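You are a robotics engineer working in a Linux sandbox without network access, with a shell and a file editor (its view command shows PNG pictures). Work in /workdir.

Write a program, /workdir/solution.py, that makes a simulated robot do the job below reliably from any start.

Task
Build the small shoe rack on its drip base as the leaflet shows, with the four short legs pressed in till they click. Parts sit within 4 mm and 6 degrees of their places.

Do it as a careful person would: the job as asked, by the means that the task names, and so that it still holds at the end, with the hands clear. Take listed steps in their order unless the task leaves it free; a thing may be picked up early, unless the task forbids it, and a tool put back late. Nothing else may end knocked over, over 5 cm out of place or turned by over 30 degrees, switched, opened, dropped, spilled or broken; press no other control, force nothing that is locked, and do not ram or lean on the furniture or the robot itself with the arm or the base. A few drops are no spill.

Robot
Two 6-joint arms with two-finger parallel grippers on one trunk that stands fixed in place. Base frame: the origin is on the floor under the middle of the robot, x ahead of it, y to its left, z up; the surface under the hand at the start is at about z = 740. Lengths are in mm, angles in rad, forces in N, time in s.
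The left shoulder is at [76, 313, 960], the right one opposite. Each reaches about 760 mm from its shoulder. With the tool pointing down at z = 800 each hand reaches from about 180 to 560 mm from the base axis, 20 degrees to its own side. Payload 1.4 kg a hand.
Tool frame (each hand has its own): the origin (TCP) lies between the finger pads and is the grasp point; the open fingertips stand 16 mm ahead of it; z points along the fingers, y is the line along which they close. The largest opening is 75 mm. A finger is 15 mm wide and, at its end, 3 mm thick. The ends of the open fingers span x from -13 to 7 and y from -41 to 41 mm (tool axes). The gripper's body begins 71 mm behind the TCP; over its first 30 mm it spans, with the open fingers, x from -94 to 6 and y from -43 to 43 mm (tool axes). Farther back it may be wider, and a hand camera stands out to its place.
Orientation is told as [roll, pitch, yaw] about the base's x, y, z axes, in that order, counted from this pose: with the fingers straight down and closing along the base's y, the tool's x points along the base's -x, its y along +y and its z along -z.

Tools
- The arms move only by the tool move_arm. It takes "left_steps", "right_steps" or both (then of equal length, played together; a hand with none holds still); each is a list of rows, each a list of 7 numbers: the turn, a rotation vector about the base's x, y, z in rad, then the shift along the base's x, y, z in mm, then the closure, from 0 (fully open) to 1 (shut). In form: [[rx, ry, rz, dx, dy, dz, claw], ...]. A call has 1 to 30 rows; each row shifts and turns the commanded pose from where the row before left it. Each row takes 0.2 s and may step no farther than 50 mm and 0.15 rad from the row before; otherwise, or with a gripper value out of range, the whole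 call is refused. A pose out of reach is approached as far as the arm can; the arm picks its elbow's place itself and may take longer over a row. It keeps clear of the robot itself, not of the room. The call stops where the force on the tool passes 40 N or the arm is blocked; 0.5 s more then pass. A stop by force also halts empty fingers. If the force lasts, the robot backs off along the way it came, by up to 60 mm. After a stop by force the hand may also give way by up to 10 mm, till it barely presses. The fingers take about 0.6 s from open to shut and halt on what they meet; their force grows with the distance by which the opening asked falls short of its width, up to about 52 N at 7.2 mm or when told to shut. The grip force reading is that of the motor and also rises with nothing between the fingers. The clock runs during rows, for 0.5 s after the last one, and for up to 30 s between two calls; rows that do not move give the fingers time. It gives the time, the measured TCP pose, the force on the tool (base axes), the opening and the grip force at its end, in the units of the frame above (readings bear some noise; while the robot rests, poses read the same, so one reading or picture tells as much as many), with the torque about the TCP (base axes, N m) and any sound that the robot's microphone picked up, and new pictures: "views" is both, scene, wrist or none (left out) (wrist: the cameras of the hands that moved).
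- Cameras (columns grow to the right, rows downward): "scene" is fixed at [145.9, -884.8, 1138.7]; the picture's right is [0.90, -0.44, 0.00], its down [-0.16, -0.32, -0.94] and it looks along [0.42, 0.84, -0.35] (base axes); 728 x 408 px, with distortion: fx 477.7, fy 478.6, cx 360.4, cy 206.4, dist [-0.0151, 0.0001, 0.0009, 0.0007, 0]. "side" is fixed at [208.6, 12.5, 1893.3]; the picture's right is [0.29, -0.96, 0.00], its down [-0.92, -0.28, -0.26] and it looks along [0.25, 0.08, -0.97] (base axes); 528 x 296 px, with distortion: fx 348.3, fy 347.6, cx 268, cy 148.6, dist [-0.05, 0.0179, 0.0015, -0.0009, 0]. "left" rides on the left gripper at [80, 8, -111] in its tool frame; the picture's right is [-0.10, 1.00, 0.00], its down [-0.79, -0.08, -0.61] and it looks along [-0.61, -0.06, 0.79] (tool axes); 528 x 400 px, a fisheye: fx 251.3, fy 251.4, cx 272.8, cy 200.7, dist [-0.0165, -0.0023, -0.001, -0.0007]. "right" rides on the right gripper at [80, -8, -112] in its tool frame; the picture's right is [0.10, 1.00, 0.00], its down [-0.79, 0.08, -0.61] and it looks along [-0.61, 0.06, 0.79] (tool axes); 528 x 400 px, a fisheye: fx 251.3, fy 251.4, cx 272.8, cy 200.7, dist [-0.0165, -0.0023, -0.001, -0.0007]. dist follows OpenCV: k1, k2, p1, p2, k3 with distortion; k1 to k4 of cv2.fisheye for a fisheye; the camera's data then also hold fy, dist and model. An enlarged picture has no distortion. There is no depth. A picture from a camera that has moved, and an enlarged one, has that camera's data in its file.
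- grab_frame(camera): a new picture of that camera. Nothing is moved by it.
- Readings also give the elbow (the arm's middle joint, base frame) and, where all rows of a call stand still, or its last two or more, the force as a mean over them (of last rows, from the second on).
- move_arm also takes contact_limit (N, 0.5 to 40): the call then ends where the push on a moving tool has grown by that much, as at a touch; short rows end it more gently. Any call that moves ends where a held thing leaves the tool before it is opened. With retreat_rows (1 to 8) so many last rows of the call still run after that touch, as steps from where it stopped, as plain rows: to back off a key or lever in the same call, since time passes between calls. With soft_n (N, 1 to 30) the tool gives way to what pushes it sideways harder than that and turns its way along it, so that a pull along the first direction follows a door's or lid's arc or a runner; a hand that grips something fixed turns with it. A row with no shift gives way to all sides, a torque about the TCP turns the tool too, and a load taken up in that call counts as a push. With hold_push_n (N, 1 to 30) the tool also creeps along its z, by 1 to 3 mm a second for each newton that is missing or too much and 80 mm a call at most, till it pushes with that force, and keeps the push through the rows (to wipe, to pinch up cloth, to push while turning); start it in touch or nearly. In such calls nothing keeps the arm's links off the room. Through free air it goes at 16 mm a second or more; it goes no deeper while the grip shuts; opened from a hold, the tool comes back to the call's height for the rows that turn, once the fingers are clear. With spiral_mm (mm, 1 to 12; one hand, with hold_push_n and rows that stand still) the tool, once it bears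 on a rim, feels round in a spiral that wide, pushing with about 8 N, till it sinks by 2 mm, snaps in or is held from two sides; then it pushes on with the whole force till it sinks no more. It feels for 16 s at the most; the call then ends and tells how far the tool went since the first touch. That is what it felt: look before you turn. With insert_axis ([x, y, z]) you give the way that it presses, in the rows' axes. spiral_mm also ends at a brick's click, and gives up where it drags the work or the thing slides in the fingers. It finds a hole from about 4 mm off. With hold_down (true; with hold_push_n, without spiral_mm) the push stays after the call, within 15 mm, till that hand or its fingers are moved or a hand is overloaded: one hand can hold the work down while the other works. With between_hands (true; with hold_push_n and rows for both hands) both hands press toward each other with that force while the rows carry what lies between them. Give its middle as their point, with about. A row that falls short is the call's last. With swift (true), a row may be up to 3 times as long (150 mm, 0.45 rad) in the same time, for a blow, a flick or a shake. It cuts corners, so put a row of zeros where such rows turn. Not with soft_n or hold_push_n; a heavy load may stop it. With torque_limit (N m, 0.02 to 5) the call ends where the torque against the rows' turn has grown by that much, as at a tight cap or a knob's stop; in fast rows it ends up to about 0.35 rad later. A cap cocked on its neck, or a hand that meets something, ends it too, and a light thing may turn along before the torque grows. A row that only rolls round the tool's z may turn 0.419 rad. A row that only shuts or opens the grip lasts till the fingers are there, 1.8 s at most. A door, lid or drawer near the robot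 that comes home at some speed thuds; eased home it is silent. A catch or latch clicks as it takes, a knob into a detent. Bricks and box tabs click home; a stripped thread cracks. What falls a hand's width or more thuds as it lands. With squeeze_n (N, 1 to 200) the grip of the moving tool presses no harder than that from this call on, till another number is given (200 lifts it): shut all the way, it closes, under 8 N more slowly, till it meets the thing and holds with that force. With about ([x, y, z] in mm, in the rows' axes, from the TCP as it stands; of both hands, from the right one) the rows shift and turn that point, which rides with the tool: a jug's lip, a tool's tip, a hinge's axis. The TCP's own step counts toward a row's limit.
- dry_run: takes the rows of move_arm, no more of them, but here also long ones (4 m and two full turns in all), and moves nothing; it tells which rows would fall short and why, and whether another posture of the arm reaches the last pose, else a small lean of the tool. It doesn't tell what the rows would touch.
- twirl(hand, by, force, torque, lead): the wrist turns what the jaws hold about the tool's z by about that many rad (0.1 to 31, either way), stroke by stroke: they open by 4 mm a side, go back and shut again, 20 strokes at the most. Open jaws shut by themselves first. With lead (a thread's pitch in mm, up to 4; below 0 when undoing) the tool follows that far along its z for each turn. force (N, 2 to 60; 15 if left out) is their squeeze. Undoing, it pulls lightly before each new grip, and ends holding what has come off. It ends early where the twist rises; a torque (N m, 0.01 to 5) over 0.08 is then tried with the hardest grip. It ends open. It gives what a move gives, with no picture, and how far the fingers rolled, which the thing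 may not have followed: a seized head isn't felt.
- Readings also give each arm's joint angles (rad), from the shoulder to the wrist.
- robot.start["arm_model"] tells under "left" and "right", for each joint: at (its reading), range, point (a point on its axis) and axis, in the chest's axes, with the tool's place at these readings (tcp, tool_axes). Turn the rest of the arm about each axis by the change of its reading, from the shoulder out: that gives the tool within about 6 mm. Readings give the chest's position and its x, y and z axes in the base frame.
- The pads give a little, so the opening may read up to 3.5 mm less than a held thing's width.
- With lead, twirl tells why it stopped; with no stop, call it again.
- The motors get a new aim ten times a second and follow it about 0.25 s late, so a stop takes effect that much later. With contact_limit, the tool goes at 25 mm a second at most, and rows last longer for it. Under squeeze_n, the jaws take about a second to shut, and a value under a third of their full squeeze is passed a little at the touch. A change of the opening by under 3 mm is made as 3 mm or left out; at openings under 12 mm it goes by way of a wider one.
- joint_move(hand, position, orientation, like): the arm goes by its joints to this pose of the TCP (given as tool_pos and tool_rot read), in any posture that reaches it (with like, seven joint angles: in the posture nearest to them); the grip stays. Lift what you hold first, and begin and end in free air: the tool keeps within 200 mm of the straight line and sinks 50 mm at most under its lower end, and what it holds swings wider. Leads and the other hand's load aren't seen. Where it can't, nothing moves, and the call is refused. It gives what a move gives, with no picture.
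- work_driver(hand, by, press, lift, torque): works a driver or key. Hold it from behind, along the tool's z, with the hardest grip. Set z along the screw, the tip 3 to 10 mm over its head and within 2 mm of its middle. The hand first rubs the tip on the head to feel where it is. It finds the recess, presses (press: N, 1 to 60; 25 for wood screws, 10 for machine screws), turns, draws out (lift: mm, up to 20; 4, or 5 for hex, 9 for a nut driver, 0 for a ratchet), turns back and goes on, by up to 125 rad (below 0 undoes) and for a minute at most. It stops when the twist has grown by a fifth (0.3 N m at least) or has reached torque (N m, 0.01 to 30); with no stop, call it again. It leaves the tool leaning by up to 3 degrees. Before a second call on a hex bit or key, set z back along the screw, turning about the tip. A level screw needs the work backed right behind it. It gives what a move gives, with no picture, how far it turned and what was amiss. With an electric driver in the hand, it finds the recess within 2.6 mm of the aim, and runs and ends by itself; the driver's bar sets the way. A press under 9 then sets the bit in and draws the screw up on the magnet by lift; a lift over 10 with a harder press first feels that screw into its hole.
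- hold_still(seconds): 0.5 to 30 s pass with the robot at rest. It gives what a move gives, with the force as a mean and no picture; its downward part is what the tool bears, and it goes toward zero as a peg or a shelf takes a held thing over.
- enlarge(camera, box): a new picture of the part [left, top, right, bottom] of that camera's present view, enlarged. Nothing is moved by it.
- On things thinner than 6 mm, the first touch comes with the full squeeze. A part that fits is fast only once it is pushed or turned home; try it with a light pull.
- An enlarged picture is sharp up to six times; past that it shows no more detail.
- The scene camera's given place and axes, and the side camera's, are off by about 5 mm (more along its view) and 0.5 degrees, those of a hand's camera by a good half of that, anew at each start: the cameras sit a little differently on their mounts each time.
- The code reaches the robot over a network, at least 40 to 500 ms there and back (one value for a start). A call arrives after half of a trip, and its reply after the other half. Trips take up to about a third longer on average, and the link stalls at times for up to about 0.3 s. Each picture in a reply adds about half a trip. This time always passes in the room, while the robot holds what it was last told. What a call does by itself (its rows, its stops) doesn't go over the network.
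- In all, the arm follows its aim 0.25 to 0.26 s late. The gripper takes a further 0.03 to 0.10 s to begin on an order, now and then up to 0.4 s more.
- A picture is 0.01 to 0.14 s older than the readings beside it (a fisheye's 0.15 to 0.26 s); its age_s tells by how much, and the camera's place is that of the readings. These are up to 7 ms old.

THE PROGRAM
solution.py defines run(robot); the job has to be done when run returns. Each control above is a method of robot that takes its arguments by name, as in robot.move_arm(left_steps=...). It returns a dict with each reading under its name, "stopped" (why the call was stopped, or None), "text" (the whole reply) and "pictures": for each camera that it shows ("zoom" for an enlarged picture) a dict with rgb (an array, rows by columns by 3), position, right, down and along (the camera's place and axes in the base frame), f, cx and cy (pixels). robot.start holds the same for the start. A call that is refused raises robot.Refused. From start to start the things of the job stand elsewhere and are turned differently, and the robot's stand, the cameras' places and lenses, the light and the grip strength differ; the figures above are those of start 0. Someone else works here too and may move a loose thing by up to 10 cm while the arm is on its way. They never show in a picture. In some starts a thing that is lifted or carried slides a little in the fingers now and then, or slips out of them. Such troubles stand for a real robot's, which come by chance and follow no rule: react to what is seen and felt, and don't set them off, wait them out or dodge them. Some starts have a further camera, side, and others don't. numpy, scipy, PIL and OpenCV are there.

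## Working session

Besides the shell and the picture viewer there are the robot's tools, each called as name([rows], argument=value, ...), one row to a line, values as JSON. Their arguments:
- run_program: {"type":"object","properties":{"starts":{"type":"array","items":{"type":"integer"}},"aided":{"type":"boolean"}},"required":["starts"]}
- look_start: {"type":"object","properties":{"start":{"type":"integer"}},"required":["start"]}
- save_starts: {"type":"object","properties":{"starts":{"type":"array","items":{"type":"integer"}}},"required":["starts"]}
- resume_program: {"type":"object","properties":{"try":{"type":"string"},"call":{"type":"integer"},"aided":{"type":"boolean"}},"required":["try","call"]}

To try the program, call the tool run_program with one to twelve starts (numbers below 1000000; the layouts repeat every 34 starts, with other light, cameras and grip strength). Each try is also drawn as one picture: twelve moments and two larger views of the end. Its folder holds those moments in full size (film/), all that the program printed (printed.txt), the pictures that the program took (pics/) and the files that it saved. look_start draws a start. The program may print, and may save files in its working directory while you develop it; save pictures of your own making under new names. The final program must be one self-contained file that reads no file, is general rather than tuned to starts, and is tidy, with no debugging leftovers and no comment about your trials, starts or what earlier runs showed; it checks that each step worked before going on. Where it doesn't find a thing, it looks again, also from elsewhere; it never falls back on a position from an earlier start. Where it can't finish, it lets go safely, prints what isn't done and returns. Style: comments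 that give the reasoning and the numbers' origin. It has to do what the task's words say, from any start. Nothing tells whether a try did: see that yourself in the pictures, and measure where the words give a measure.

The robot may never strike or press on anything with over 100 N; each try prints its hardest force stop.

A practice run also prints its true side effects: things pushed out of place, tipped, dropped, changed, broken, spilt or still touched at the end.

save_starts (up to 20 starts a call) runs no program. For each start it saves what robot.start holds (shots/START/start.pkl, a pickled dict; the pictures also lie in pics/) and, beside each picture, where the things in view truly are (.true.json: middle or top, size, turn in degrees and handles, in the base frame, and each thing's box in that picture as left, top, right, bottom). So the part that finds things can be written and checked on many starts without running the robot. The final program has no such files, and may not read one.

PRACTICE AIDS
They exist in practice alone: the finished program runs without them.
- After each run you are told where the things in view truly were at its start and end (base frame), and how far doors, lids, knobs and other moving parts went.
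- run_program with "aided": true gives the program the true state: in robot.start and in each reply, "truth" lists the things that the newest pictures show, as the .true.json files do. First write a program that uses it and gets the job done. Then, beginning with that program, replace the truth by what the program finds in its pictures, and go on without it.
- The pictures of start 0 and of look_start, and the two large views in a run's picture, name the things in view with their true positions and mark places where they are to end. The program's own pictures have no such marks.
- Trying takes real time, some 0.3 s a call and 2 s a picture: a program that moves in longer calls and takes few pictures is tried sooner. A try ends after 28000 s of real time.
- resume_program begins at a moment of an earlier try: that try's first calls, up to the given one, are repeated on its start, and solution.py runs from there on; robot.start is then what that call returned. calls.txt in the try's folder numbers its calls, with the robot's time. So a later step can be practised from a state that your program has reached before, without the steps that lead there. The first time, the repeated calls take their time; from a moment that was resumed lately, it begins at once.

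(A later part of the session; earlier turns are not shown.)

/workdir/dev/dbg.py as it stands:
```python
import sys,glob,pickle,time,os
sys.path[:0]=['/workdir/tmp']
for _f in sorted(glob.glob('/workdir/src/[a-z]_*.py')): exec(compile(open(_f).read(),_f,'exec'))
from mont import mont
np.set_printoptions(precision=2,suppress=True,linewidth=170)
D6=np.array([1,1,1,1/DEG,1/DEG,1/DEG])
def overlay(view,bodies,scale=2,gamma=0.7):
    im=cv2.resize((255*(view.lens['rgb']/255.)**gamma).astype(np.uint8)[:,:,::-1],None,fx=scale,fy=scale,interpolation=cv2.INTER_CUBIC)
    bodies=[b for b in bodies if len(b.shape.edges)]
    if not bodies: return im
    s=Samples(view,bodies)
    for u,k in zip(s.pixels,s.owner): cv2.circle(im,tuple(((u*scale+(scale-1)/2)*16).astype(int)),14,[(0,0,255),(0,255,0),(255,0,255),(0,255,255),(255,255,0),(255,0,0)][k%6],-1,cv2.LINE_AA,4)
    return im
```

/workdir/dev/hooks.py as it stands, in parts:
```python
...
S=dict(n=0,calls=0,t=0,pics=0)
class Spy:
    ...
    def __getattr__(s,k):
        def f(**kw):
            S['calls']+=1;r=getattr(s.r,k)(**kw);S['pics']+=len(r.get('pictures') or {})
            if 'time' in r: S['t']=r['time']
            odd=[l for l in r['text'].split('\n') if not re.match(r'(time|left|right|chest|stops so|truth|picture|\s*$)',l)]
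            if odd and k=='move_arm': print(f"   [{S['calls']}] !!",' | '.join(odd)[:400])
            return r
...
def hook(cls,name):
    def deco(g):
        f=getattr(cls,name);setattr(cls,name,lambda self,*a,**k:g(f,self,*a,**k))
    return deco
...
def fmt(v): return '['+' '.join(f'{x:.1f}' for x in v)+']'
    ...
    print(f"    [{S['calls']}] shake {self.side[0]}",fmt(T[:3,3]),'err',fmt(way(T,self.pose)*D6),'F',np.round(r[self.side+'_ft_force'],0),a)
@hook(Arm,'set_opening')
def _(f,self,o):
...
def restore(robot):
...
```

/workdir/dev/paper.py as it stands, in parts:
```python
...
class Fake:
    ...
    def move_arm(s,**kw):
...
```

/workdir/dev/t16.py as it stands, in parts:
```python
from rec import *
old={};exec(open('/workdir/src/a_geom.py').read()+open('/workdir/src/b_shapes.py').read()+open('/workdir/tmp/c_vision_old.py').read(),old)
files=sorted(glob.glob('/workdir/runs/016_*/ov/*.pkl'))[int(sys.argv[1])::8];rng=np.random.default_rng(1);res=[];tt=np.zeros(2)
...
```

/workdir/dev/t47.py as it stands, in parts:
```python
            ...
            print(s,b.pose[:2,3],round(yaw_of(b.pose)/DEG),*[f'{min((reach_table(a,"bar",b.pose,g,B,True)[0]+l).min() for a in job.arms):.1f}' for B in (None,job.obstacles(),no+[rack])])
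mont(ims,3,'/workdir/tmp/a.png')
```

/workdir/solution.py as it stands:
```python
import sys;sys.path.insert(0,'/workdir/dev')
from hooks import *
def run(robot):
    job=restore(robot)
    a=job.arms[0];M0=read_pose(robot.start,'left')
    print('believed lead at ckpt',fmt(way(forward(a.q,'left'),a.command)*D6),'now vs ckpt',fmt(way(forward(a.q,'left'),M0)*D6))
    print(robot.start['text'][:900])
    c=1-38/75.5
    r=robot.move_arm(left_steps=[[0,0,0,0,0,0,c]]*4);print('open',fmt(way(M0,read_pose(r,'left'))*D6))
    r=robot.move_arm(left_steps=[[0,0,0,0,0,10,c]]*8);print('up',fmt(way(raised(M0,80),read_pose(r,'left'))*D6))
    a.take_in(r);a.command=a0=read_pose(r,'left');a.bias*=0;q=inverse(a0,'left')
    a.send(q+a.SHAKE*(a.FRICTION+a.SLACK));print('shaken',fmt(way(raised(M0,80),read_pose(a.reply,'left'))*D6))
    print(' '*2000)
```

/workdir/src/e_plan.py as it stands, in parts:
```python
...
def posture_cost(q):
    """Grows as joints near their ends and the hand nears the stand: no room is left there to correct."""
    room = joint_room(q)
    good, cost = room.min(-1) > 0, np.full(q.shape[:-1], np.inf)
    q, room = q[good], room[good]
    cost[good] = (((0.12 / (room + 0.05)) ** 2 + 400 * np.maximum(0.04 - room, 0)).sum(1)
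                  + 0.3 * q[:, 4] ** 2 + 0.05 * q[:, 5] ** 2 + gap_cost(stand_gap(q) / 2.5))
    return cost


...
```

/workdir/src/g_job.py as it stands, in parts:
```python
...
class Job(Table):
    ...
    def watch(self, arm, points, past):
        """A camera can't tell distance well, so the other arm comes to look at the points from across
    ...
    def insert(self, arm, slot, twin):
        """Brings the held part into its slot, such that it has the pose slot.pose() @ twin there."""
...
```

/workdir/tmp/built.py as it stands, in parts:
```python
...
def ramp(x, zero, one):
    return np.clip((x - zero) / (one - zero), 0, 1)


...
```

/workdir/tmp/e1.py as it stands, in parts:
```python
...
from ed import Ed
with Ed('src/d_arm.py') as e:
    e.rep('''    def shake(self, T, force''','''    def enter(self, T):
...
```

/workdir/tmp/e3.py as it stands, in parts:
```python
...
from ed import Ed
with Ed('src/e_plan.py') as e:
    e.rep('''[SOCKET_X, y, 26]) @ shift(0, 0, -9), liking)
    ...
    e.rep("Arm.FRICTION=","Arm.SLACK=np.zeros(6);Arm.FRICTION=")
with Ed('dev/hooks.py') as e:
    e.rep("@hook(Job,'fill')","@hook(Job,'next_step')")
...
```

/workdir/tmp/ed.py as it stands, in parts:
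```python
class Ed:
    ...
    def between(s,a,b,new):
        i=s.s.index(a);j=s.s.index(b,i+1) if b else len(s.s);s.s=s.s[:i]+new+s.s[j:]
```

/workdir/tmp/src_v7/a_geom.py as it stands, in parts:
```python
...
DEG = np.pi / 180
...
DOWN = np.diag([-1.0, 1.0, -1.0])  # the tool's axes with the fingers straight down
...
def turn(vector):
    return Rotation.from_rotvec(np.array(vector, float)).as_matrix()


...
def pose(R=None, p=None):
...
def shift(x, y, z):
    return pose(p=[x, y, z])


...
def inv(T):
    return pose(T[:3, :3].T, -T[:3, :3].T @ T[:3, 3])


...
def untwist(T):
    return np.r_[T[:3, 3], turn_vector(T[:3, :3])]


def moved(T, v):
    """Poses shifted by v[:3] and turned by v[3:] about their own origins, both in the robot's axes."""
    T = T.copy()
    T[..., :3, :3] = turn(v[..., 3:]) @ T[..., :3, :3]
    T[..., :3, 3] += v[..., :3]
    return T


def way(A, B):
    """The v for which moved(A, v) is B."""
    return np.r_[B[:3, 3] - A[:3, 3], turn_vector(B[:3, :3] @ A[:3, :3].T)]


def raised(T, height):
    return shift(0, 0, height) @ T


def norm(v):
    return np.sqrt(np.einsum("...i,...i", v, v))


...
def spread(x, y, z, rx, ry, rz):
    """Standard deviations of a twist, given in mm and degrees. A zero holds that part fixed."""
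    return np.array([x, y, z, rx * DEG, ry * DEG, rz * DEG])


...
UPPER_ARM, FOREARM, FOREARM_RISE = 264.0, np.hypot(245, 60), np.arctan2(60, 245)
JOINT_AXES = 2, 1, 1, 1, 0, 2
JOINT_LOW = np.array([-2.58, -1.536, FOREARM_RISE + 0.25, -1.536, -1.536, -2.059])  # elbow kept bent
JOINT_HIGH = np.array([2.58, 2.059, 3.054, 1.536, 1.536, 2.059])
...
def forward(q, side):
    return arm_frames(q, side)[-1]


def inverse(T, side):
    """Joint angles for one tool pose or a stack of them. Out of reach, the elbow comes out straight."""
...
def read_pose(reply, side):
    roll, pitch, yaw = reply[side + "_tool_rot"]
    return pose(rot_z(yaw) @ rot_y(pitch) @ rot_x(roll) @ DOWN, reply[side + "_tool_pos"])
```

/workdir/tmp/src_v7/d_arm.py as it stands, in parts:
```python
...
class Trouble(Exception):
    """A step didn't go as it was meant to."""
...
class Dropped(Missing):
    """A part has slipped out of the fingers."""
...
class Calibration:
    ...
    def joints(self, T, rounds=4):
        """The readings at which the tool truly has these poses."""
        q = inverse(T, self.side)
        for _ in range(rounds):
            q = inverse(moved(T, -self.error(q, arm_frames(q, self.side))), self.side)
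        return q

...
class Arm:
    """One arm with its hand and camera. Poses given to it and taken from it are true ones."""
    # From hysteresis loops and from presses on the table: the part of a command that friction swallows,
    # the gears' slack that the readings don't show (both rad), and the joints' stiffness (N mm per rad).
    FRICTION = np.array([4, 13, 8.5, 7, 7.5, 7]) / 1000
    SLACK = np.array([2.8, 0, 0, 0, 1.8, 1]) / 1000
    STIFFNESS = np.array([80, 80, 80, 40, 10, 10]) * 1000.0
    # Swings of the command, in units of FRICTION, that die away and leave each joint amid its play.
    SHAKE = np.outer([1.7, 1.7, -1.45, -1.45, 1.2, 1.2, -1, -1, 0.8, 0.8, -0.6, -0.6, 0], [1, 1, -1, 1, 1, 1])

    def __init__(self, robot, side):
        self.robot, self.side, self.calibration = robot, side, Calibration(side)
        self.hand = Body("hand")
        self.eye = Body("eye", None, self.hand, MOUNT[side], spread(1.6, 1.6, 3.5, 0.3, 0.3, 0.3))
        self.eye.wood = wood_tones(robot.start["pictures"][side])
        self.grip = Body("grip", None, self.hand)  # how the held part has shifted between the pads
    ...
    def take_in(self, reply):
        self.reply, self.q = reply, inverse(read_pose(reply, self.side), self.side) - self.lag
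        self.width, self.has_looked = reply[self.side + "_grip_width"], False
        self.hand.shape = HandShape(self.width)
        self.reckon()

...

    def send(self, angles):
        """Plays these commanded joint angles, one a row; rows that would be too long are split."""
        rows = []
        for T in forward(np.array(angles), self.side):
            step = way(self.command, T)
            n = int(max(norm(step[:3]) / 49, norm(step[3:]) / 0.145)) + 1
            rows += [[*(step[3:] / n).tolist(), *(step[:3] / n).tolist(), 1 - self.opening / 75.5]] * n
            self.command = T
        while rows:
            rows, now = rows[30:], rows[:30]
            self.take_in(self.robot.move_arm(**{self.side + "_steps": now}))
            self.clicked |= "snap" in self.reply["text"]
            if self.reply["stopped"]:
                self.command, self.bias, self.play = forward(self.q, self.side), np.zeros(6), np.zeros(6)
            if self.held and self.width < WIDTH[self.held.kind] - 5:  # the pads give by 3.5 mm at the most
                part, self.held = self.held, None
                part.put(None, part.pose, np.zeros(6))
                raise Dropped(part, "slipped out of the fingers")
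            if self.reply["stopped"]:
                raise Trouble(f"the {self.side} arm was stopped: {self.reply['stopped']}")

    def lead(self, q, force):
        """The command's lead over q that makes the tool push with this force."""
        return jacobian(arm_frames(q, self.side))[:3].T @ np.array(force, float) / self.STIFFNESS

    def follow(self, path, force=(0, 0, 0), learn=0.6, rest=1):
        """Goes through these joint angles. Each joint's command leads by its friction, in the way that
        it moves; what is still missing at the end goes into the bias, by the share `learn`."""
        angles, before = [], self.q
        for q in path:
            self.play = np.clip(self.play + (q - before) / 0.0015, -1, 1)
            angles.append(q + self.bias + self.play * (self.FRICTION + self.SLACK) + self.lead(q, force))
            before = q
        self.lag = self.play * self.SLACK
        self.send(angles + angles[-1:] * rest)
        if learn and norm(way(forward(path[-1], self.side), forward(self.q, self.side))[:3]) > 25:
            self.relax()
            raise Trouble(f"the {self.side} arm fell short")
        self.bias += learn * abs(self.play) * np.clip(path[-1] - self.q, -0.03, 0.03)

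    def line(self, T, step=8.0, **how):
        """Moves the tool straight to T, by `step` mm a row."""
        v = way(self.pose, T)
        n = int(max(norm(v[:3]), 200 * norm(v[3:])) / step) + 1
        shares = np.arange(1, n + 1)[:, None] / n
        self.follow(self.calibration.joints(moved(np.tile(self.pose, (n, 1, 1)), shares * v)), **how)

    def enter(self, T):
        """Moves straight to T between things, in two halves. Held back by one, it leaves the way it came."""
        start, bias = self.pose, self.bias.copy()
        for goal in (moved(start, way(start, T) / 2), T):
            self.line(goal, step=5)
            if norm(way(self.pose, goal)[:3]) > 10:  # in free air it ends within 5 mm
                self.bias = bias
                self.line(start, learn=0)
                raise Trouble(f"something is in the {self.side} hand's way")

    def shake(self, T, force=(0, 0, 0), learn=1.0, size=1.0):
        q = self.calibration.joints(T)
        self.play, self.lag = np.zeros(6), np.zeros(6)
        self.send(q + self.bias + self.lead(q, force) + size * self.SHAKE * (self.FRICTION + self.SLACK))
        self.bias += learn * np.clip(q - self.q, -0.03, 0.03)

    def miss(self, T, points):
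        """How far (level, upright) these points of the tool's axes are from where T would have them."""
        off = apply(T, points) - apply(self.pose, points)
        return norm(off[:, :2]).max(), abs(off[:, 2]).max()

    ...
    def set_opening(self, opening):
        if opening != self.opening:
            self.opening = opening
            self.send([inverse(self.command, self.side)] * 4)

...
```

```bash
cd /workdir; for r in 031 032; do grep -vE "^right|^chest|^ *$" runs/${r}_start3/printed.txt | cut -c1-200; done
```

```text
RESTORE /workdir/runs/026_start3/ck/0105_245.7.pkl 245.7
believed lead at ckpt [-2.8 -0.2 5.6 -1.6 1.0 -4.0] now vs ckpt [0.7 0.9 -0.1 -0.1 0.0 0.1]
time: 245.7
left_tool_pos: [536.5, 92.4, 783.5]
left_tool_rot: [0.058, -0.525, -0.892]
left_ft_force: [1.0, -1.2, -0.5]
left_wrist_torque: [0.03, -0.06, 0.02]
left_grip_width: 38.0
left_gripper_force: 0.0
left_joint angles: [0.384, 0.85, 0.0, 1.456, 0.34, 1.377, -0.442]
left_elbow: [262.0, 218.2, 1134.0]
left joints allow a turn about the tool's z of: [1.571, -2.618]
open [-0.1 0.0 0.0 0.0 0.0 0.0]
up [-6.0 2.3 -6.9 0.5 1.3 -0.1]
shaken [-5.6 0.1 2.8 -0.0 0.9 -0.2]
RESTORE /workdir/runs/026_start3/ck/0105_245.7.pkl 240.2
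believed lead at ckpt [-2.8 -0.2 5.6 -1.6 1.0 -4.0] now vs ckpt [14.6 -3.2 -9.1 -0.1 1.6 -0.4]
time: 240.2
left_tool_pos: [550.4, 88.3, 774.5]
left_tool_rot: [0.032, -0.508, -0.888]
left_ft_force: [0.4, 3.6, 1.2]
left_wrist_torque: [-0.38, 0.18, 0.2]
left_grip_width: 23.2
left_gripper_force: 51.9
left_joint angles: [0.377, 0.941, 0.0, 1.314, 0.421, 1.358, -0.454]
left_elbow: [277.0, 214.2, 1116.0]
left joints allow a turn about the tool's z of: [1.571, -2.618]
open [-3.0 -9.4 2.4 -0.0 -0.4 -2.4]
up [-13.4 -15.9 -8.9 -0.5 1.6 -3.9]
shaken [-12.7 -18.8 2.1 -1.3 0.9 -4.3]
```

```bash
cd /workdir; cp -r src tmp/src_v8; cat dev/paper.py; cat dev/wrap.py; cat dev/build.py
```

```text
from wrap import *
class Fake:
    Refused=KeyError
    def __init__(s,start):
        s.start=pickle.load(open(f'/workdir/shots/{start}/start.pkl','rb'));s.r={k:v for k,v in s.start.items() if k!='pictures'};s.T={h:read_pose(s.r,h) for h in SIDE};s.t=0;s.n=0
    def move_arm(s,**kw):
        for h in SIDE:
            for row in kw.get(h+'_steps',[]):
                s.T[h]=moved(s.T[h],np.r_[row[3:6],row[:3]]);s.t+=.2;w=75.5*(1-row[6])
                s.r[h+'_grip_width']=w if w>1 else max(getattr(s,'last',{}).get(h,0)-2*MARGIN-1,0)
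                if w>1: s.last={**getattr(s,'last',{}),h:w}
            s.r[h+'_tool_pos']=s.T[h][:3,3].copy();s.r[h+'_tool_rot']=Rotation.from_matrix(s.T[h][:3,:3]@DOWN).as_euler('xyz')
        s.t+=.7;s.n+=1
        return dict(s.r)
Arm.SLACK=np.zeros(6);Arm.FRICTION=np.zeros(6);Arm.STIFFNESS=np.full(6,1e12)
Job.look=lambda self,arm,focus=(),close=():{b:1 for b in self.things}
W=[]
def insert(self,arm,slot,twin):
    part=arm.held;tool=lambda P:slot.pose()@P@twin@inv(arm.grip.rel@part.rel);kind=slot.kind
    self.go(arm,tool(raised(WAY_IN[kind][0],6)));pts=apply(slot.pose(),np.array(TIPS[kind])+[0,0,DEPTH[kind]+5])
    L=self.watch(arm,pts,[np.zeros(3)]);w=L[-1];r=pts-w.eye.pose[:3,3]
    seen=~hidden(w.eye.pose[:3,3],pts,self.screens(w,w.hand)())&(np.array([off_axis(w,p[None]) for p in pts])<.8)
    W.append(f"{kind[0]}:"+('-' if len(L)<2 else '/'.join(f"{n:.0f}@{np.arcsin(a)/DEG:.0f}" if v else 'x' for v,n,a in zip(seen,norm(r)/10,abs(np.cross(unit(r*[1,1,0]),unit((pts-arm.eye.pose[:3,3])*[1,1,0]))[:,2])))))
    arm.line(tool(np.eye(4)));slot.part=part;self.let_go(arm,slot.base,slot.pose(),PLAY[slot.kind])
Job.insert=insert
def rec(self,t): raise RuntimeError(str(t))
Job.recover=rec
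def drag(self,arm,grip,path):
    self.park(self.other(arm));self.close_on(arm,self.base,np.eye(4),grip)
    for T in path[1:]: arm.line(T@grip);self.base.rel=T
    self.withdraw(arm,self.base)
Job.drag=drag
if __name__=='__main__':
    starts=[int(a) for a in sys.argv[1:]] or range(34)
    for s in starts:
        costs=[]
        if len(starts)>2: Job.note=lambda self,k,c,side,g,h:costs.append(f"{k[0]}{side[0].upper()}{'*' if h is not None else ''}{c:.0f}")
        R=Fake(s);job=Job(R);init_truth(job,s);t0=time.time()
        try: job.build();res='ok'
        except (Trouble,RuntimeError) as e: res=str(e)
        print(s,' '.join(costs),res,f'{time.time()-t0:.0f}s sim {R.t:.0f} calls {R.n}',flush=True);print('      ',*W) if os.environ.get('W') else 0;W.clear()
from dbg import *
import json, traceback
def truth_things(s):
    T={}
    for f in glob.glob(f'/workdir/shots/{s%34}/pics/*.true.json'):
        for t in json.load(open(f))['things']: T[(t['name'],tuple(t['centre']))]=t
    T=list(T.values());B=[];mk=lambda k,p,T,sg=None:B.append(Body(k,SHAPES[k],p,T,sg)) or B[-1]
    get=lambda n:[t for t in T if t['name']==n]
    t=get('drip base')[0];mk('base',None,on_table(*t['centre'][:2],t['yaw']*DEG),STANDING)
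    for t in get('side bar'): mk('bar',None,on_table(*t['centre'][:2],t['yaw']*DEG),STANDING)
    P=np.array([t['centre'][:2] for t in get('long post')]);h=np.array(get('hoop handle')[0]['centre'][:2]);d=unit(P.mean(0)-h)
    H=mk('holder',None,on_table(*(P.mean(0)-90*d),np.arctan2(d[1],d[0])),STANDING);x,y,a=pickle.load(open('/workdir/dev/leaflets.pkl','rb'))[s%34];mk('card',mk('leaflet',None,on_table(x,y,a*DEG),STANDING),pose(rot_y(29.7*DEG),[0,0,46]))
    for y in np.linspace(-70,70,4):
        mk('leg',H,shift(-90,y,6),spread(.3,.3,0,1,1,0));mk('post',H,shift(90,y,6),spread(.3,.3,0,1,1,0))
    for x in (-35,30): mk('handle',H,shift(x,0,6),spread(.5,.5,0,0,1,.3))
    R=get('shelf rod');c=np.mean([t['centre'] for t in R],0);rest=mk('rest',None,on_table(*c[:2],R[0]['yaw']*DEG+np.pi/2),STANDING)
    for k in range(6): mk('rod',rest,shift((k-2.5)*38,0,23),spread(.5,1.5,0,0,0,.1))
    return B
def init_truth(job,s):
    job.things=truth_things(s);job.base=job.things[0]
def gdesc(g):
    return f'{g[:3,3].round(0)} z{g[:3,2].round(2)}'
Job.note=lambda self,k,c,side,g,h:print(f'== {k} cost {c:.1f} {side} {gdesc(g)}', '' if h is None else (f'HANDOVER {gdesc(h[0])} {gdesc(h[2])}' if isinstance(h,tuple) and h else f'-> {h[:2,3].round(0)} {yaw_of(h)/DEG:.0f}' if not isinstance(h,tuple) else 'NONE'),flush=True)
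Job.note_look=lambda self,k,a,b:print('    *',k,*[str(x.round(1)) for x in a],*(['->']+[str(x.round(1)) for x in b])*(k!='drag' and not np.allclose(a,b)),flush=True)
"""Concatenates src/ into one file, without the development notes."""
import glob,re,sys,ast
s=''.join(open(f).read() for f in sorted(glob.glob('/workdir/src/[a-z]_*.py')))
s=re.sub(r'\n    def note\w*\(self, \*a\):\n        pass\n','',s)
s=re.sub(r'(?m)^ *self\.note\w*\(.*\)\n','',s)
s=re.sub(r'\n+(# -{20,}\n# )',r'\n\n\n\1',s)
assert 'note' not in re.sub(r'#.*','',s),[l for l in s.split('\n') if 'note' in l]
ast.parse(s);open(sys.argv[1] if len(sys.argv)>1 else '/workdir/solution.py','w').write(s);print(len(s.split('\n')),'lines')
```

```bash
cd /workdir; cat > solution.py <<'E'
import sys;sys.path.insert(0,'/workdir/dev')
from hooks import *
def run(robot):
    job=restore(robot)
    a=job.arms[0];r=robot.start
    c=1-38/75.5
    def show(k,r):
        print(k,r['time'],r['left_tool_pos'],r['left_tool_rot'],r['left_ft_force'],r['left_grip_width'],r['stopped'],[l for l in r['text'].split('\n') if not re.match(r'(right_|left_|left joints|chest|truth|time|\s*$)',l)])
    def sync(r):
        try: r=robot.joint_move(hand='left',position=r['left_tool_pos'],orientation=r['left_tool_rot'],like=r['left_joint angles'])
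        except robot.Refused as e: print('refused',e)
        show('sync',r);return r
    show('start',r)
    r=sync(r)
    r=robot.move_arm(left_steps=[[0,0,0,0,0,0,c]]*4);show('open',r)
    r=robot.move_arm(left_steps=[[0,0,0,0,0,10,c]]*8);show('up',r)
    r=sync(r);r=sync(r)
    r=robot.move_arm(left_steps=[[0,0,0,-10,10,0,1]]*8);show('aside',r)
    r=sync(r)
    r=robot.move_arm(left_steps=[[0,0,0,0,0,-5,1]]*26);show('press',r)
    r=sync(r)
    r=robot.move_arm(left_steps=[[0,0,0,0,0,5,1]]*6);show('up',r)
    print(' '*2000)
E
```

```text
(no output)
```

resume_program(try="026_start3", call=101, aided=true)

```text
start 3: the program ran to its end; ended at 258 s after 10 calls; force stops 0; side effects: none; picture: runs/033_start3/film.png
truly, at the start (base frame, mm): drip base middle [700.0, -23.0, 754.0], turned -81.0 degrees; long post middle [647.0, 401.0, 811.0], turned -76.0 degrees; long post middle [658.0, 356.0, 811.0], turned -76.0 degrees; long post middle [669.0, 311.0, 811.0], turned -76.0 degrees; long post middle [680.0, 265.0, 811.0], turned -76.0 degrees; side bar middle [454.0, 72.0, 762.0], turned 0.0 degrees; side bar middle [438.0, -122.0, 762.0], turned -180.0 degrees; shelf rod middle [525.0, -308.0, 763.0], turned -2.0 degrees; shelf rod middle [524.0, -346.0, 763.0], turned -2.0 degrees; shelf rod middle [523.0, -384.0, 763.0], turned -2.0 degrees; side bar middle [517.0, 43.0, 762.0], turned 175.0 degrees; side bar middle [500.0, -168.0, 762.0], turned 162.0 degrees; shelf rod middle [522.0, -422.0, 763.0], turned -2.0 degrees; shelf rod middle [521.0, -460.0, 763.0], turned -2.0 degrees; shelf rod middle [520.0, -498.0, 763.0], turned -2.0 degrees; hoop handle middle [542.0, 303.0, 784.0], turned 14.0 degrees
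truly, at the end (base frame, mm): drip base middle [657.0, -47.0, 754.0], turned -78.0 degrees; long post middle [647.0, 401.0, 811.0], turned -76.0 degrees; long post middle [658.0, 356.0, 811.0], turned -76.0 degrees; long post middle [669.0, 311.0, 811.0], turned -76.0 degrees; long post middle [680.0, 265.0, 811.0], turned -76.0 degrees; side bar middle [454.0, 72.0, 762.0], turned 0.0 degrees; side bar middle [438.0, -122.0, 762.0], turned -180.0 degrees; shelf rod middle [525.0, -308.0, 763.0], turned -2.0 degrees; shelf rod middle [524.0, -346.0, 763.0], turned -2.0 degrees; shelf rod middle [523.0, -384.0, 763.0], turned -2.0 degrees; side bar middle [489.0, 420.0, 762.0], turned -76.0 degrees; side bar middle [500.0, -168.0, 762.0], turned 162.0 degrees; shelf rod middle [522.0, -422.0, 763.0], turned -2.0 degrees; shelf rod middle [521.0, -460.0, 763.0], turned -2.0 degrees; shelf rod middle [520.0, -498.0, 763.0], turned -2.0 degrees; hoop handle middle [542.0, 303.0, 784.0], turned 14.0 degrees
92.4, 840.8] [0.026, -0.487, -0.88] [0.6, -0.5, 0.5] 38.0 None []
aside 248.7 [467.6, 172.7, 836.4] [0.021, -0.47, -0.873] [2.7, -1.8, -0.6] 0.0 None []
sync 249.5 [465.9, 173.0, 834.2] [0.018, -0.464, -0.871] [-1.7, 0.5, -1.0] 0.0 None []
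press 255.3 [470.5, 170.2, 754.2] [0.002, -0.487, -0.855] [-13.7, 6.2, 30.8] 0.0 None []
sync 256.2 [470.5, 170.1, 757.3] [-0.007, -0.49, -0.85] [0.5, 0.4, 1.2] 0.0 None []
up 258.0 [465.9, 171.6, 774.5] [-0.016, -0.473, -0.847] [-1.8, 1.0, -1.6] 0.0 None []
```

```bash
cd /workdir; grep -vE "^right|^chest|^ *$" runs/033_start3/printed.txt | cut -c1-300
```

```text
RESTORE /workdir/runs/026_start3/ck/0105_245.7.pkl 240.2
start 240.2 [550.4, 88.3, 774.5] [0.032, -0.508, -0.888] [0.4, 3.6, 1.2] 23.2 None []
sync 241.2 [551.1, 90.1, 774.5] [0.033, -0.508, -0.885] [-0.4, 1.1, -0.2] 23.2 None []
open 242.6 [553.1, 90.4, 774.9] [0.042, -0.511, -0.887] [1.3, -0.8, -0.1] 38.0 None []
up 244.8 [548.1, 92.0, 841.1] [0.026, -0.487, -0.88] [-2.0, 1.4, -0.1] 38.0 None []
sync 245.7 [548.5, 92.3, 841.0] [0.028, -0.487, -0.88] [1.7, -0.7, -0.1] 38.0 None []
sync 246.5 [548.4, 92.4, 840.8] [0.026, -0.487, -0.88] [0.6, -0.5, 0.5] 38.0 None []
aside 248.7 [467.6, 172.7, 836.4] [0.021, -0.47, -0.873] [2.7, -1.8, -0.6] 0.0 None []
sync 249.5 [465.9, 173.0, 834.2] [0.018, -0.464, -0.871] [-1.7, 0.5, -1.0] 0.0 None []
press 255.3 [470.5, 170.2, 754.2] [0.002, -0.487, -0.855] [-13.7, 6.2, 30.8] 0.0 None []
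sync 256.2 [470.5, 170.1, 757.3] [-0.007, -0.49, -0.85] [0.5, 0.4, 1.2] 0.0 None []
up 258.0 [465.9, 171.6, 774.5] [-0.016, -0.473, -0.847] [-1.8, 1.0, -1.6] 0.0 None []
```

```bash
cd /workdir; python3 - <<'E'
import sys;sys.path.insert(0,'/workdir/tmp');from ed import Ed
with Ed('src/a_geom.py') as e:
    e.rep('''def raised(T, height):''','''def stations(A, B, n):
    """n poses on the straight way from A to B; the last is B."""
    return moved(np.tile(A, (n, 1, 1)), np.arange(1, n + 1)[:, None] / n * way(A, B))


def raised(T, height):''')
    e.rep('''JOINT_LOW = np.array([-2.58, -1.536, FOREARM_RISE + 0.25, -1.536, -1.536, -2.059])  # elbow kept bent''',
'''LEAST_BEND = 0.42  # of the elbow: it leaves 11 mm of reach for what a look corrects
JOINT_LOW = np.array([-2.58, -1.536, FOREARM_RISE + LEAST_BEND, -1.536, -1.536, -2.059])''')
with Ed('src/d_arm.py') as e:
    e.rep('''    # Swings of the command''','''    SAG = spread(4, 4, 10, 0.6, 0.6, 0.6)  # how far the tool may rest off its command in free air
    # Swings of the command''')
    e.between('''    def send(self, angles):''','''    def lead(self''','''    def aims(self, angles):
        """The commands for these joint angles. The bias is a shift in the room's axes and a turn in the tool's."""
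        return shift(*self.bias[:3]) @ forward(np.array(angles), self.side) @ pose(turn(self.bias[3:]))

    def learn(self, missing):
        """Adds to the bias what the joints are missing, but no more than 12 mm or 2 degrees at a time."""
        now, wanted = forward(np.array([self.q, self.q + missing]), self.side)
        more = np.r_[way(now, wanted)[:3], untwist(inv(now) @ wanted)[3:]]
        self.bias = self.bias + more / max(1, norm(more[:3]) / 12, norm(more[3:]) / (2 * DEG))

    def send(self, commands):
        """Plays these commanded poses, one a row; rows that would be too long are split."""
        rows = []
        for T in commands:
            step = way(self.command, T)
            n = int(max(norm(step[:3]) / 49, norm(step[3:]) / 0.145)) + 1
            rows += [[*(step[3:] / n).tolist(), *(step[:3] / n).tolist(), 1 - self.opening / 75.5]] * n
            self.command = T
        for k in range(0, len(rows), 30):
            self.heed(self.robot.move_arm(**{self.side + "_steps": rows[k:k + 30]}))

    def heed(self, reply):
        """Takes in the reply to a move, and raises what went wrong in it."""
        self.take_in(reply)
        self.clicked |= "snap" in reply["text"]
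        if reply["stopped"]:  # the robot goes on from where it has stopped
            self.command, self.bias, self.play = read_pose(reply, self.side), np.zeros(6), np.zeros(6)
        if self.held and self.width < WIDTH[self.held.kind] - 5:  # the pads give by 3.5 mm at the most
            part, self.held = self.held, None
            part.put(None, part.pose, np.zeros(6))
            raise Dropped(part, "slipped out of the fingers")
        if reply["stopped"]:
            raise Trouble(f"the {self.side} arm was stopped: {reply['stopped']}")

''')
    e.between('''        angles, before = [], self.q''','''    def miss(self''','''        angles, before = [], self.q
        for q in path:
            self.play = np.clip(self.play + (q - before) / 0.0015, -1, 1)
            angles.append(q + self.play * (self.FRICTION + self.SLACK) + self.lead(q, force))
            before = q
        self.lag = self.play * self.SLACK
        self.send(self.aims(angles + angles[-1:] * rest))
        if learn and norm(way(forward(path[-1], self.side), forward(self.q, self.side))[:3]) > 25:
            self.relax()
            raise Trouble(f"the {self.side} arm fell short")
        self.learn(learn * abs(self.play) * (path[-1] - self.q))

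    def line(self, T, step=8.0, **how):
        """Moves the tool straight to T, by `step` mm a row."""
        v = way(self.pose, T)
        n = int(max(norm(v[:3]), 200 * norm(v[3:])) / step) + 1
        self.follow(self.calibration.joints(stations(self.pose, T, n)), **how)

    def enter(self, T):
        """Moves straight to T between things, in two halves. Held back by one, it leaves the way it came.
        Friction alone may leave it 10 mm off, but not at a second go."""
        start = self.pose
        for goal in stations(start, T, 2):
            for limit in (8, 10):
                self.line(goal, step=5)
                if norm(way(self.pose, goal)[:3]) < limit:
                    break
            else:
                self.relax()
                self.line(start, learn=0)
                raise Trouble(f"something is in the {self.side} hand's way")

    def shake(self, T, force=(0, 0, 0), learn=0.75, size=1.0):
        q = self.calibration.joints(T)
        self.play, self.lag = np.zeros(6), np.zeros(6)
        self.send(self.aims(q + self.lead(q, force) + size * self.SHAKE * (self.FRICTION + self.SLACK)))
        self.learn(learn * (q - self.q))

''')
    e.between('''            self.send([inverse(self.command, self.side)] * 4)''',None,'''            self.send([self.command] * 4)

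    def relax(self):
        """Takes away any push by commanding the place where the arm is, and forgets what a contact has added
        to the bias. Rows only add to the robot's command; joint_move sets it, whatever it has become."""
        self.bias, self.play = np.clip(self.bias, -self.SAG, self.SAG), np.zeros(6)
        T = self.aims(self.q)
        try:
            reply = self.robot.joint_move(hand=self.side, position=T[:3, 3].tolist(),
                                          orientation=Rotation.from_matrix(T[:3, :3] @ DOWN).as_euler("xyz").tolist(),
                                          like=list(self.reply[self.side + "_joint angles"]))
        except self.robot.Refused:
            self.send(stations(self.command, T, 3))
        else:
            self.command = T
            self.heed(reply)
''')
with Ed('dev/paper.py') as e:
    e.rep('''Arm.SLACK=np''','''def jm(s,hand,position,orientation,like):
    s.T[hand]=read_pose({hand+'_tool_pos':position,hand+'_tool_rot':orientation},hand);s.r[hand+'_tool_pos']=np.array(position);s.r[hand+'_tool_rot']=orientation;s.n+=1;return dict(s.r)
Fake.joint_move=jm;EL=[]
Arm.SLACK=np''')
    e.rep('''    L=self.watch(''','''    EL.append(arm.q[2]);L=self.watch(''')
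    e.rep("""sim {R.t:.0f} calls {R.n}',flush=True);""","""sim {R.t:.0f} calls {R.n} elbow {np.round(sorted(EL)[:3],2)}',flush=True);EL.clear();""")
with Ed('dev/hooks.py') as e:
    e.rep("if odd and k=='move_arm'","if odd and k in('move_arm','joint_move')")
    e.rep("""            S['calls']+=1;r=getattr(s.r,k)(**kw);""","""            S['calls']+=1
            try: r=getattr(s.r,k)(**kw)
            except s.Refused as x: print(f"   [{S['calls']}] !! REFUSED {k} {x}");raise
            """)
    e.rep("""@hook(Arm,'set_opening')""","""@hook(Arm,'relax')
def _(f,self):
    P=self.pose.copy();b=self.bias;f(self);print(f"    [{S['calls']}] relax {self.side[0]}",fmt(way(P,self.pose)*D6),'bias',fmt(b*D6),'F',np.round(self.reply[self.side+'_ft_force'],0))
@hook(Arm,'set_opening')""")
E
export OMP_NUM_THREADS=1 OPENBLAS_NUM_THREADS=1
(python3 dev/paper.py $(seq 0 2 33) > tmp/p0.txt 2>&1 &) ; python3 dev/paper.py $(seq 1 2 33) > tmp/p1.txt 2>&1; sleep 20; sort -n tmp/p0.txt tmp/p1.txt
```

```text
0 lL2 lL1 lL1 lL1 bR2 bL3 rR1 rR1 rR1 pL1 pL1 pL1 pL1 bR2 bL1 rR1 rR2 rR2 hL*7 hR1 hL1 ok 19s sim 786 calls 299 elbow [0.81 0.85 0.87]
Trying anew: no hand can bring a handle to its place.
1 lL1 lL1 lL1 lL1 bL1 bL2 rR1 rR1 rR1 pL1 pL1 pL1 pL1 bL1 bR1 rR1 rR2 rR2 hL1 hL3 ok 17s sim 748 calls 284 elbow [0.88 0.91 0.93]
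2 lR1 lR1 lR1 lL1 bR2 bR2 rR1 rR1 rR1 pR1 pL1 pL1 pL1 bR2 bR9 rR1 rR2 rR2 hR2 hL1 ok 14s sim 777 calls 288 elbow [0.94 1.08 1.2 ]
3 rL*2 dL*1 lL2 lL*6 lR1 lL1 lL2 bL3 bR1 rR1 rR1 rR1 pL1 pL*5 pR1 pL1 pL2 bL2 rL*2 bR1 rR1 rR2 rR2 hL2 hL*8 hR1 ok 24s sim 974 calls 372 elbow [0.76 0.85 0.9 ]
4 lR1 lL1 lL1 lL1 bR2 bR3 rR1 rR1 rR1 pL2 pL1 pL1 pL1 bR1 bL1 rR1 rR2 rR2 hL*6 hR1 hL1 ok 14s sim 782 calls 298 elbow [0.78 0.91 0.96]
5 lR1 lR1 lR1 lL1 bR2 bR2 rR1 rR1 rR1 pR1 pL1 pL1 pL1 bR9 bR2 rR1 rR2 rR2 hR1 hL1 ok 14s sim 790 calls 292 elbow [0.71 0.88 0.88]
6 lR2 lL1 lL1 lL1 bR4 bR4 rR1 rR1 rR1 pR2 pL1 pL2 pL1 rL*2 bR1 bR2 rR1 rR2 rR3 hL*6 hR1 hL1 ok 15s sim 851 calls 318 elbow [0.8  0.86 0.89]
7 lL1 lL*6 lR1 lL1 lL1 bL3 bR4 rR1 rR1 rR1 pL1 pL*5 pR1 pL1 pL1 rR*2 bL1 rL*2 bR1 rR1 rR2 rR2 hL2 hL*8 hR2 ok 18s sim 926 calls 350 elbow [0.73 0.78 0.81]
8 lL1 lL1 lL1 lL1 bR2 bL1 rR1 rR1 rR1 pL1 pL1 pL1 pL1 bL2 bL4 rR1 rR2 rR2 hL3 hL1 ok 15s sim 742 calls 283 elbow [0.81 0.95 1.06]
9 lL1 lL*6 lR1 lL1 lL1 bL3 bR4 rR1 rR1 rR1 pL1 pL2 pL1 pL1 rR*2 bL1 rL*2 bR1 rR1 rR2 rR2 hL3 hLinf no hand can bring a handle to its place 17s sim 836 calls 317 elbow [0.86 0.89 1.01]
10 lL1 lR1 lL1 lL1 bL3 bR3 rR1 rR1 rR1 pL1 pL2 pL1 pL1 rR*2 bL1 rL*2 bR1 rR1 rR2 rR2 hL1 hL*7 hR1 ok 16s sim 856 calls 327 elbow [0.77 0.94 0.95]
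11 lR1 lL1 lL1 lL1 bR2 bR2 rR1 rR1 rR1 pL2 pL1 pL1 pL1 bR1 bL1 rR1 rR2 rR2 hL*7 hR1 hL1 ok 14s sim 781 calls 299 elbow [0.85 0.94 1.07]
12 lL*6 lR1 lL1 lL1 lL1 bR3 bL3 rR1 rR1 rR1 pL2 pL1 pL1 pL1 rL*2 bR1 bL1 rR1 rR2 rR2 hL*6 hR1 hL1 ok 23s sim 867 calls 330 elbow [0.88 1.01 1.02]
13 lL1 lR1 lL1 lR1 bL3 bR3 rR1 rR1 rR1 pL1 pR2 pL1 pL1 rR*2 bL1 rL*1 bR1 rR1 rR2 rR2 hL1 hR4 ok 15s sim 871 calls 329 elbow [0.8  0.92 0.98]
14 lR2 lL1 lR1 lL1 bR2 bL3 rR1 rR1 rR1 pR2 pL1 pL2 pL1 rL*2 bR1 rR*2 bL1 rR1 rR2 rR3 hR3 hL2 ok 15s sim 884 calls 333 elbow [0.83 0.91 0.91]
15 lR1 lL1 lL1 lL1 bR2 bR3 rR1 rR1 rR1 pR2 pL1 pL1 pL1 bR1 bR2 rR1 rR2 rR2 hR3 hL1 ok 13s sim 759 calls 284 elbow [0.91 0.91 0.92]
16 lL1 lR3 lL1 lL*6 lR1 bL3 bR3 rR1 rR1 rR1 pL1 pL*5 pR0 pL1 pL2 bL1 rL*2 bR1 rR1 rR2 rR2 hL3 hL*8 hR2 ok 19s sim 914 calls 340 elbow [0.83 0.89 0.96]
17 lL1 lL3 lL1 lL1 bL2 bR3 rR1 rR1 rR1 pL1 pL2 pL1 pL1 bL1 rL*2 bR1 rR1 rR2 rR2 hL1 hL*7 hR1 ok 14s sim 785 calls 302 elbow [0.71 0.9  0.96]
18 lL1 lL1 lL1 lL1 bR2 bL4 rR1 rR1 rR1 pL1 pL1 pL1 pL1 bL3 bL8 rR1 rR2 rR2 hL3 hL1 ok 15s sim 771 calls 288 elbow [0.78 0.82 0.85]
19 lR1 lL1 lL1 lL1 bR3 bL4 rR1 rR1 rR1 pL1 pL1 pL1 pL1 rL*2 bR1 rL*10 bL1 rR1 rR2 rR2 hL*7 hR1 hL1 ok 18s sim 892 calls 335 elbow [0.98 1.01 1.02]
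20 lR1 lL1 lR3 lL1 bR3 bR4 rR1 rR1 rR1 pL*5 pR0 pL1 pL3 pL1 bR1 bR2 rR1 rR2 rR2 hL*7 hR1 hL2 ok 16s sim 849 calls 317 elbow [0.73 0.73 0.81]
21 lL1 lR2 lL1 lL1 bL1 bR3 rR1 rR1 rR1 pL1 pL*5 pR0 pL1 pL1 rR*2 bL1 rL*2 bR1 rR1 rR2 rR2 hL1 hL*6 hR1 ok 18s sim 911 calls 345 elbow [0.81 0.84 0.89]
22 lL1 lR1 lL1 lL1 bL4 bR4 rR1 rR1 rR1 pL1 pL*5 pR0 pL1 pL1 rR*2 bL1 rL*2 bR1 rR1 rR2 rR2 hL2 hL*8 hR1 ok 17s sim 888 calls 337 elbow [0.81 0.87 0.93]
23 lL1 lL*6 lR1 lL1 lL*6 lR1 bL4 bR4 rR1 rR1 rR1 pL1 pL*5 pR1 pL1 pL2 bL1 rL*2 bR1 rR1 rR2 rR2 hL2 hL*8 hR1 ok 21s sim 924 calls 349 elbow [0.82 0.88 0.9 ]
24 lR1 lL1 lR1 lL1 bR4 bL2 rR1 rR1 rR1 pL2 pL1 pL1 pL1 rL*2 bR1 bR2 rR1 rR2 rR2 hL*7 hR1 hL1 ok 15s sim 827 calls 317 elbow [0.83 0.85 1.07]
25 lL1 lL1 lL1 lL1 bL2 bL3 rR1 rR1 rR1 pL1 pL1 pL1 pL1 bL3 rL*5 bR1 rR1 rR2 rR2 hL1 hL3 ok 15s sim 763 calls 291 elbow [0.93 0.99 1.08]
26 lL1 lL1 lL1 lL1 bL1 bL2 rR1 rR1 rR1 pL1 pL1 pL1 pL1 bL5 bL2 rR1 rR2 rR2 hL1 hL3 ok 15s sim 750 calls 279 elbow [0.78 0.79 0.87]
27 lR1 lL1 lR1 lL1 bR2 bR4 rR1 rR1 rR1 pR2 pL1 pL1 pL1 bR1 rR*2 bL1 rR1 rR2 rR2 hR2 hL1 ok 13s sim 798 calls 304 elbow [0.73 0.89 1.03]
28 lL1 lL1 lL1 lL1 bL1 bR3 rR1 rR1 rR1 pL1 pL1 pL1 pL1 bL1 bR1 rR1 rR2 rR2 hL1 hL*7 hR1 ok 14s sim 764 calls 292 elbow [0.91 0.93 1.06]
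29 lL1 lL1 lL1 lL1 bL1 bL1 rR1 rR1 rR1 pL1 pL1 pL1 pL1 bL2 rL*2 bR1 rR1 rR2 rR2 hL1 hL5 ok 16s sim 781 calls 293 elbow [0.79 0.8  0.93]
30 lL3 lL1 lL1 lL1 bR3 bL3 rR2 rR1 rR1 pL2 pL1 pL1 pL1 bR2 rR*2 bL1 rR3 rR3 rR3 hL3 hL1 ok 14s sim 799 calls 302 elbow [0.71 0.72 0.8 ]
31 rR*1 rR*1 dR*1 lL*6 lR1 lL*6 lR1 lL1 lL1 bR4 bR1 rR1 rR1 rR1 pL2 pL2 pL1 pL1 rL*2 bR2 bR2 rR1 rR2 rR2 hL*7 hR1 hL5 ok 30s sim 956 calls 372 elbow [0.75 0.84 0.85]
32 rL*1 dR*1 lR1 lR1 lL1 lL1 bR4 bR2 rR1 rR1 rR1 pR3 pL*5 pR0 pL1 pL1 rL*2 bR1 rL*2 bR1 rR1 rR2 rR2 hR4 hL5 ok 22s sim 923 calls 360 elbow [0.87 0.89 0.9 ]
33 lL1 lL1 lL1 lL1 bR1 bL3 rR1 rR1 rR1 pL1 pL1 pL1 pL1 rL*2 bR1 rR*2 bL1 rR1 rR2 rR2 hL3 hL1 ok 17s sim 842 calls 319 elbow [0.75 0.95 0.96]
```

```bash
cd /workdir; grep -n "def ramp" -A3 src/*.py; python3 - <<'E'
import sys;sys.path.insert(0,'/workdir/tmp');from ed import Ed
with Ed('src/a_geom.py') as e:
    e.rep('''LEAST_BEND = 0.42  # of the elbow: it leaves 11 mm of reach for what a look corrects
JOINT_LOW = np.array([-2.58, -1.536, FOREARM_RISE + LEAST_BEND, -1.536, -1.536, -2.059])''',
'''JOINT_LOW = np.array([-2.58, -1.536, FOREARM_RISE + 0.25, -1.536, -1.536, -2.059])  # elbow kept bent''')
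with Ed('src/e_plan.py') as e:
    e.rep('''    """Grows as joints near their ends and the hand nears the stand: no room is left there to correct."""''',
'''    """Grows as joints near their ends, the elbow gets straight and the hand nears the stand: no room is left
    there to correct. An elbow bent by 0.6 rad leaves 23 mm of reach, one bent by 0.25 only 4."""''')
    e.rep('''                  + 0.3 * q[:, 4] ** 2 + 0.05''','''                  + 12 * ramp(q[:, 2] - FOREARM_RISE, 0.6, 0.25) ** 2 + 0.3 * q[:, 4] ** 2 + 0.05''')
E
export OMP_NUM_THREADS=1 OPENBLAS_NUM_THREADS=1
(python3 dev/paper.py $(seq 0 2 33) > tmp/p0.txt 2>&1 &) ; python3 dev/paper.py $(seq 1 2 33) > tmp/p1.txt 2>&1; sleep 15; sort -n tmp/p0.txt tmp/p1.txt | sed -E 's/ [lrp][LR][012]//g'
```

```text
src/c_vision.py:41:def ramp(x, zero, one):
src/c_vision.py-42-    return np.clip((x - zero) / (one - zero), 0, 1)
src/c_vision.py-43-
src/c_vision.py-44-
0 bR2 bL3 bR2 bL1 hL*7 hR1 hL1 ok 16s sim 793 calls 302 elbow [0.81 0.85 0.85]
1 bL1 bL2 bL1 bR1 hL1 hL3 ok 16s sim 745 calls 284 elbow [0.88 0.89 0.91]
2 bR2 bR2 bR2 bR9 hR2 hL1 ok 13s sim 782 calls 289 elbow [0.94 1.08 1.2 ]
3 rL*2 dL*1 lL*6 bL3 bR1 pL*5 bL2 rL*2 bR1 hL2 hL*8 hR1 ok 23s sim 969 calls 371 elbow [0.76 0.85 0.9 ]
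4 bR2 bR3 bR1 bL1 hL*6 hR1 hL1 ok 14s sim 789 calls 302 elbow [0.78 0.91 0.96]
5 bR2 bR2 bR6 bR2 hR1 hL1 ok 14s sim 789 calls 292 elbow [0.71 0.88 0.88]
6 bR3 bR4 rL*2 bR1 bR2 hL*6 hR1 hL1 ok 15s sim 851 calls 319 elbow [0.8  0.86 0.89]
7 lL*6 bL3 bR4 pL*5 rR*2 bL1 rL*2 bR1 hL2 hL*8 hR2 ok 18s sim 923 calls 350 elbow [0.73 0.78 0.81]
8 bR2 bL1 bL2 bL4 hL3 hL1 ok 14s sim 743 calls 283 elbow [0.81 0.95 1.06]
9 lL*6 bL3 bR4 rR*1 bL1 rL*2 bR1 hL3 hL*18 hR2 ok 18s sim 904 calls 342 elbow [0.86 0.89 1.01]
10 bL3 bR3 rR*2 bL1 rL*1 bR1 hL1 hL*7 hR1 ok 16s sim 856 calls 327 elbow [0.77 0.94 0.95]
11 bR2 bR2 bR1 bL1 hL*7 hR1 hL1 ok 13s sim 778 calls 298 elbow [0.85 0.94 1.07]
12 lL4 bR3 bL3 rL*2 bR1 bL1 hL*6 hR1 hL1 ok 16s sim 829 calls 316 elbow [0.68 0.84 1.02]
13 bL3 bR3 rR*2 bL1 rL*1 bR1 hL1 hR4 ok 15s sim 872 calls 330 elbow [0.8  0.92 0.98]
14 bR2 bL3 rL*2 bR1 rR*2 bL1 rR3 hR3 hL2 ok 15s sim 876 calls 331 elbow [0.83 0.91 0.91]
15 bR2 bR3 bR1 bR2 hR3 hL1 ok 13s sim 757 calls 283 elbow [0.91 0.91 0.92]
16 lR3 lL*6 bL3 bR3 pL*5 bL1 rL*2 bR1 hL3 hL*8 hR2 ok 19s sim 917 calls 341 elbow [0.83 0.88 0.89]
17 lL3 bL2 bR3 bL1 rL*2 bR1 hL1 hL*7 hR1 ok 13s sim 783 calls 301 elbow [0.71 0.9  0.96]
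18 bR2 bL4 bL2 bL8 hL3 hL1 ok 14s sim 764 calls 286 elbow [0.71 0.78 0.82]
19 bR3 bL4 rL*2 bR1 rL*11 bL2 hL*7 hR1 hL1 ok 17s sim 887 calls 336 elbow [0.93 0.98 1.01]
20 bR3 bR3 pL*5 pL3 bR1 bR2 hL*7 hR1 hL2 ok 15s sim 847 calls 317 elbow [0.73 0.81 0.83]
21 bL1 bR3 pL*5 rR*2 bL1 rL*2 bR1 hL1 hL*6 hR1 ok 18s sim 909 calls 346 elbow [0.7  0.81 0.84]
22 bL3 bR4 pL*5 rR*2 bL1 rL*2 bR1 hL2 hL*8 hR1 ok 18s sim 886 calls 336 elbow [0.81 0.87 0.93]
23 lL*6 lL*6 bL4 bR4 pL*5 bL1 rL*2 bR1 hL2 hL*8 hR1 ok 22s sim 928 calls 350 elbow [0.82 0.88 0.9 ]
24 bR4 bR2 rL*2 bR1 bL1 hL*7 hR1 hL1 ok 16s sim 825 calls 315 elbow [0.84 0.85 1.07]
25 bL2 bL3 bL3 bL8 hL1 hL3 ok 15s sim 722 calls 278 elbow [0.63 0.93 0.99]
26 bL1 bL1 bL5 bL2 hL1 hL3 ok 16s sim 745 calls 279 elbow [0.79 0.82 0.87]
27 bR2 bR4 bR1 rR*2 bL1 hR2 hL1 ok 15s sim 800 calls 304 elbow [0.83 0.89 0.9 ]
28 bL1 bR3 bL1 bR1 hL1 hL7 ok 15s sim 729 calls 280 elbow [0.6  0.85 0.93]
29 bL1 bL1 bL2 bL8 hL1 hL5 ok 16s sim 746 calls 280 elbow [0.68 0.79 0.8 ]
30 lL3 bR3 bL3 bR2 rR*1 bL1 rR3 rR3 hL3 hL1 ok 15s sim 805 calls 302 elbow [0.71 0.8  0.81]
31 rR*1 rR*1 dR*1 lL*6 lL*6 bR4 bR1 rL*2 bR1 bR2 hL*7 hR1 hL5 ok 33s sim 955 calls 372 elbow [0.75 0.84 0.85]
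32 rL*1 dR*1 bR4 bR2 pR3 pL*5 rL*2 bR1 rL*1 bR1 hR4 hL5 ok 26s sim 921 calls 357 elbow [0.87 0.89 0.89]
33 bR1 bL3 rL*2 bR1 rR*2 bL1 hL3 hL1 ok 19s sim 840 calls 318 elbow [0.75 0.95 0.96]
```

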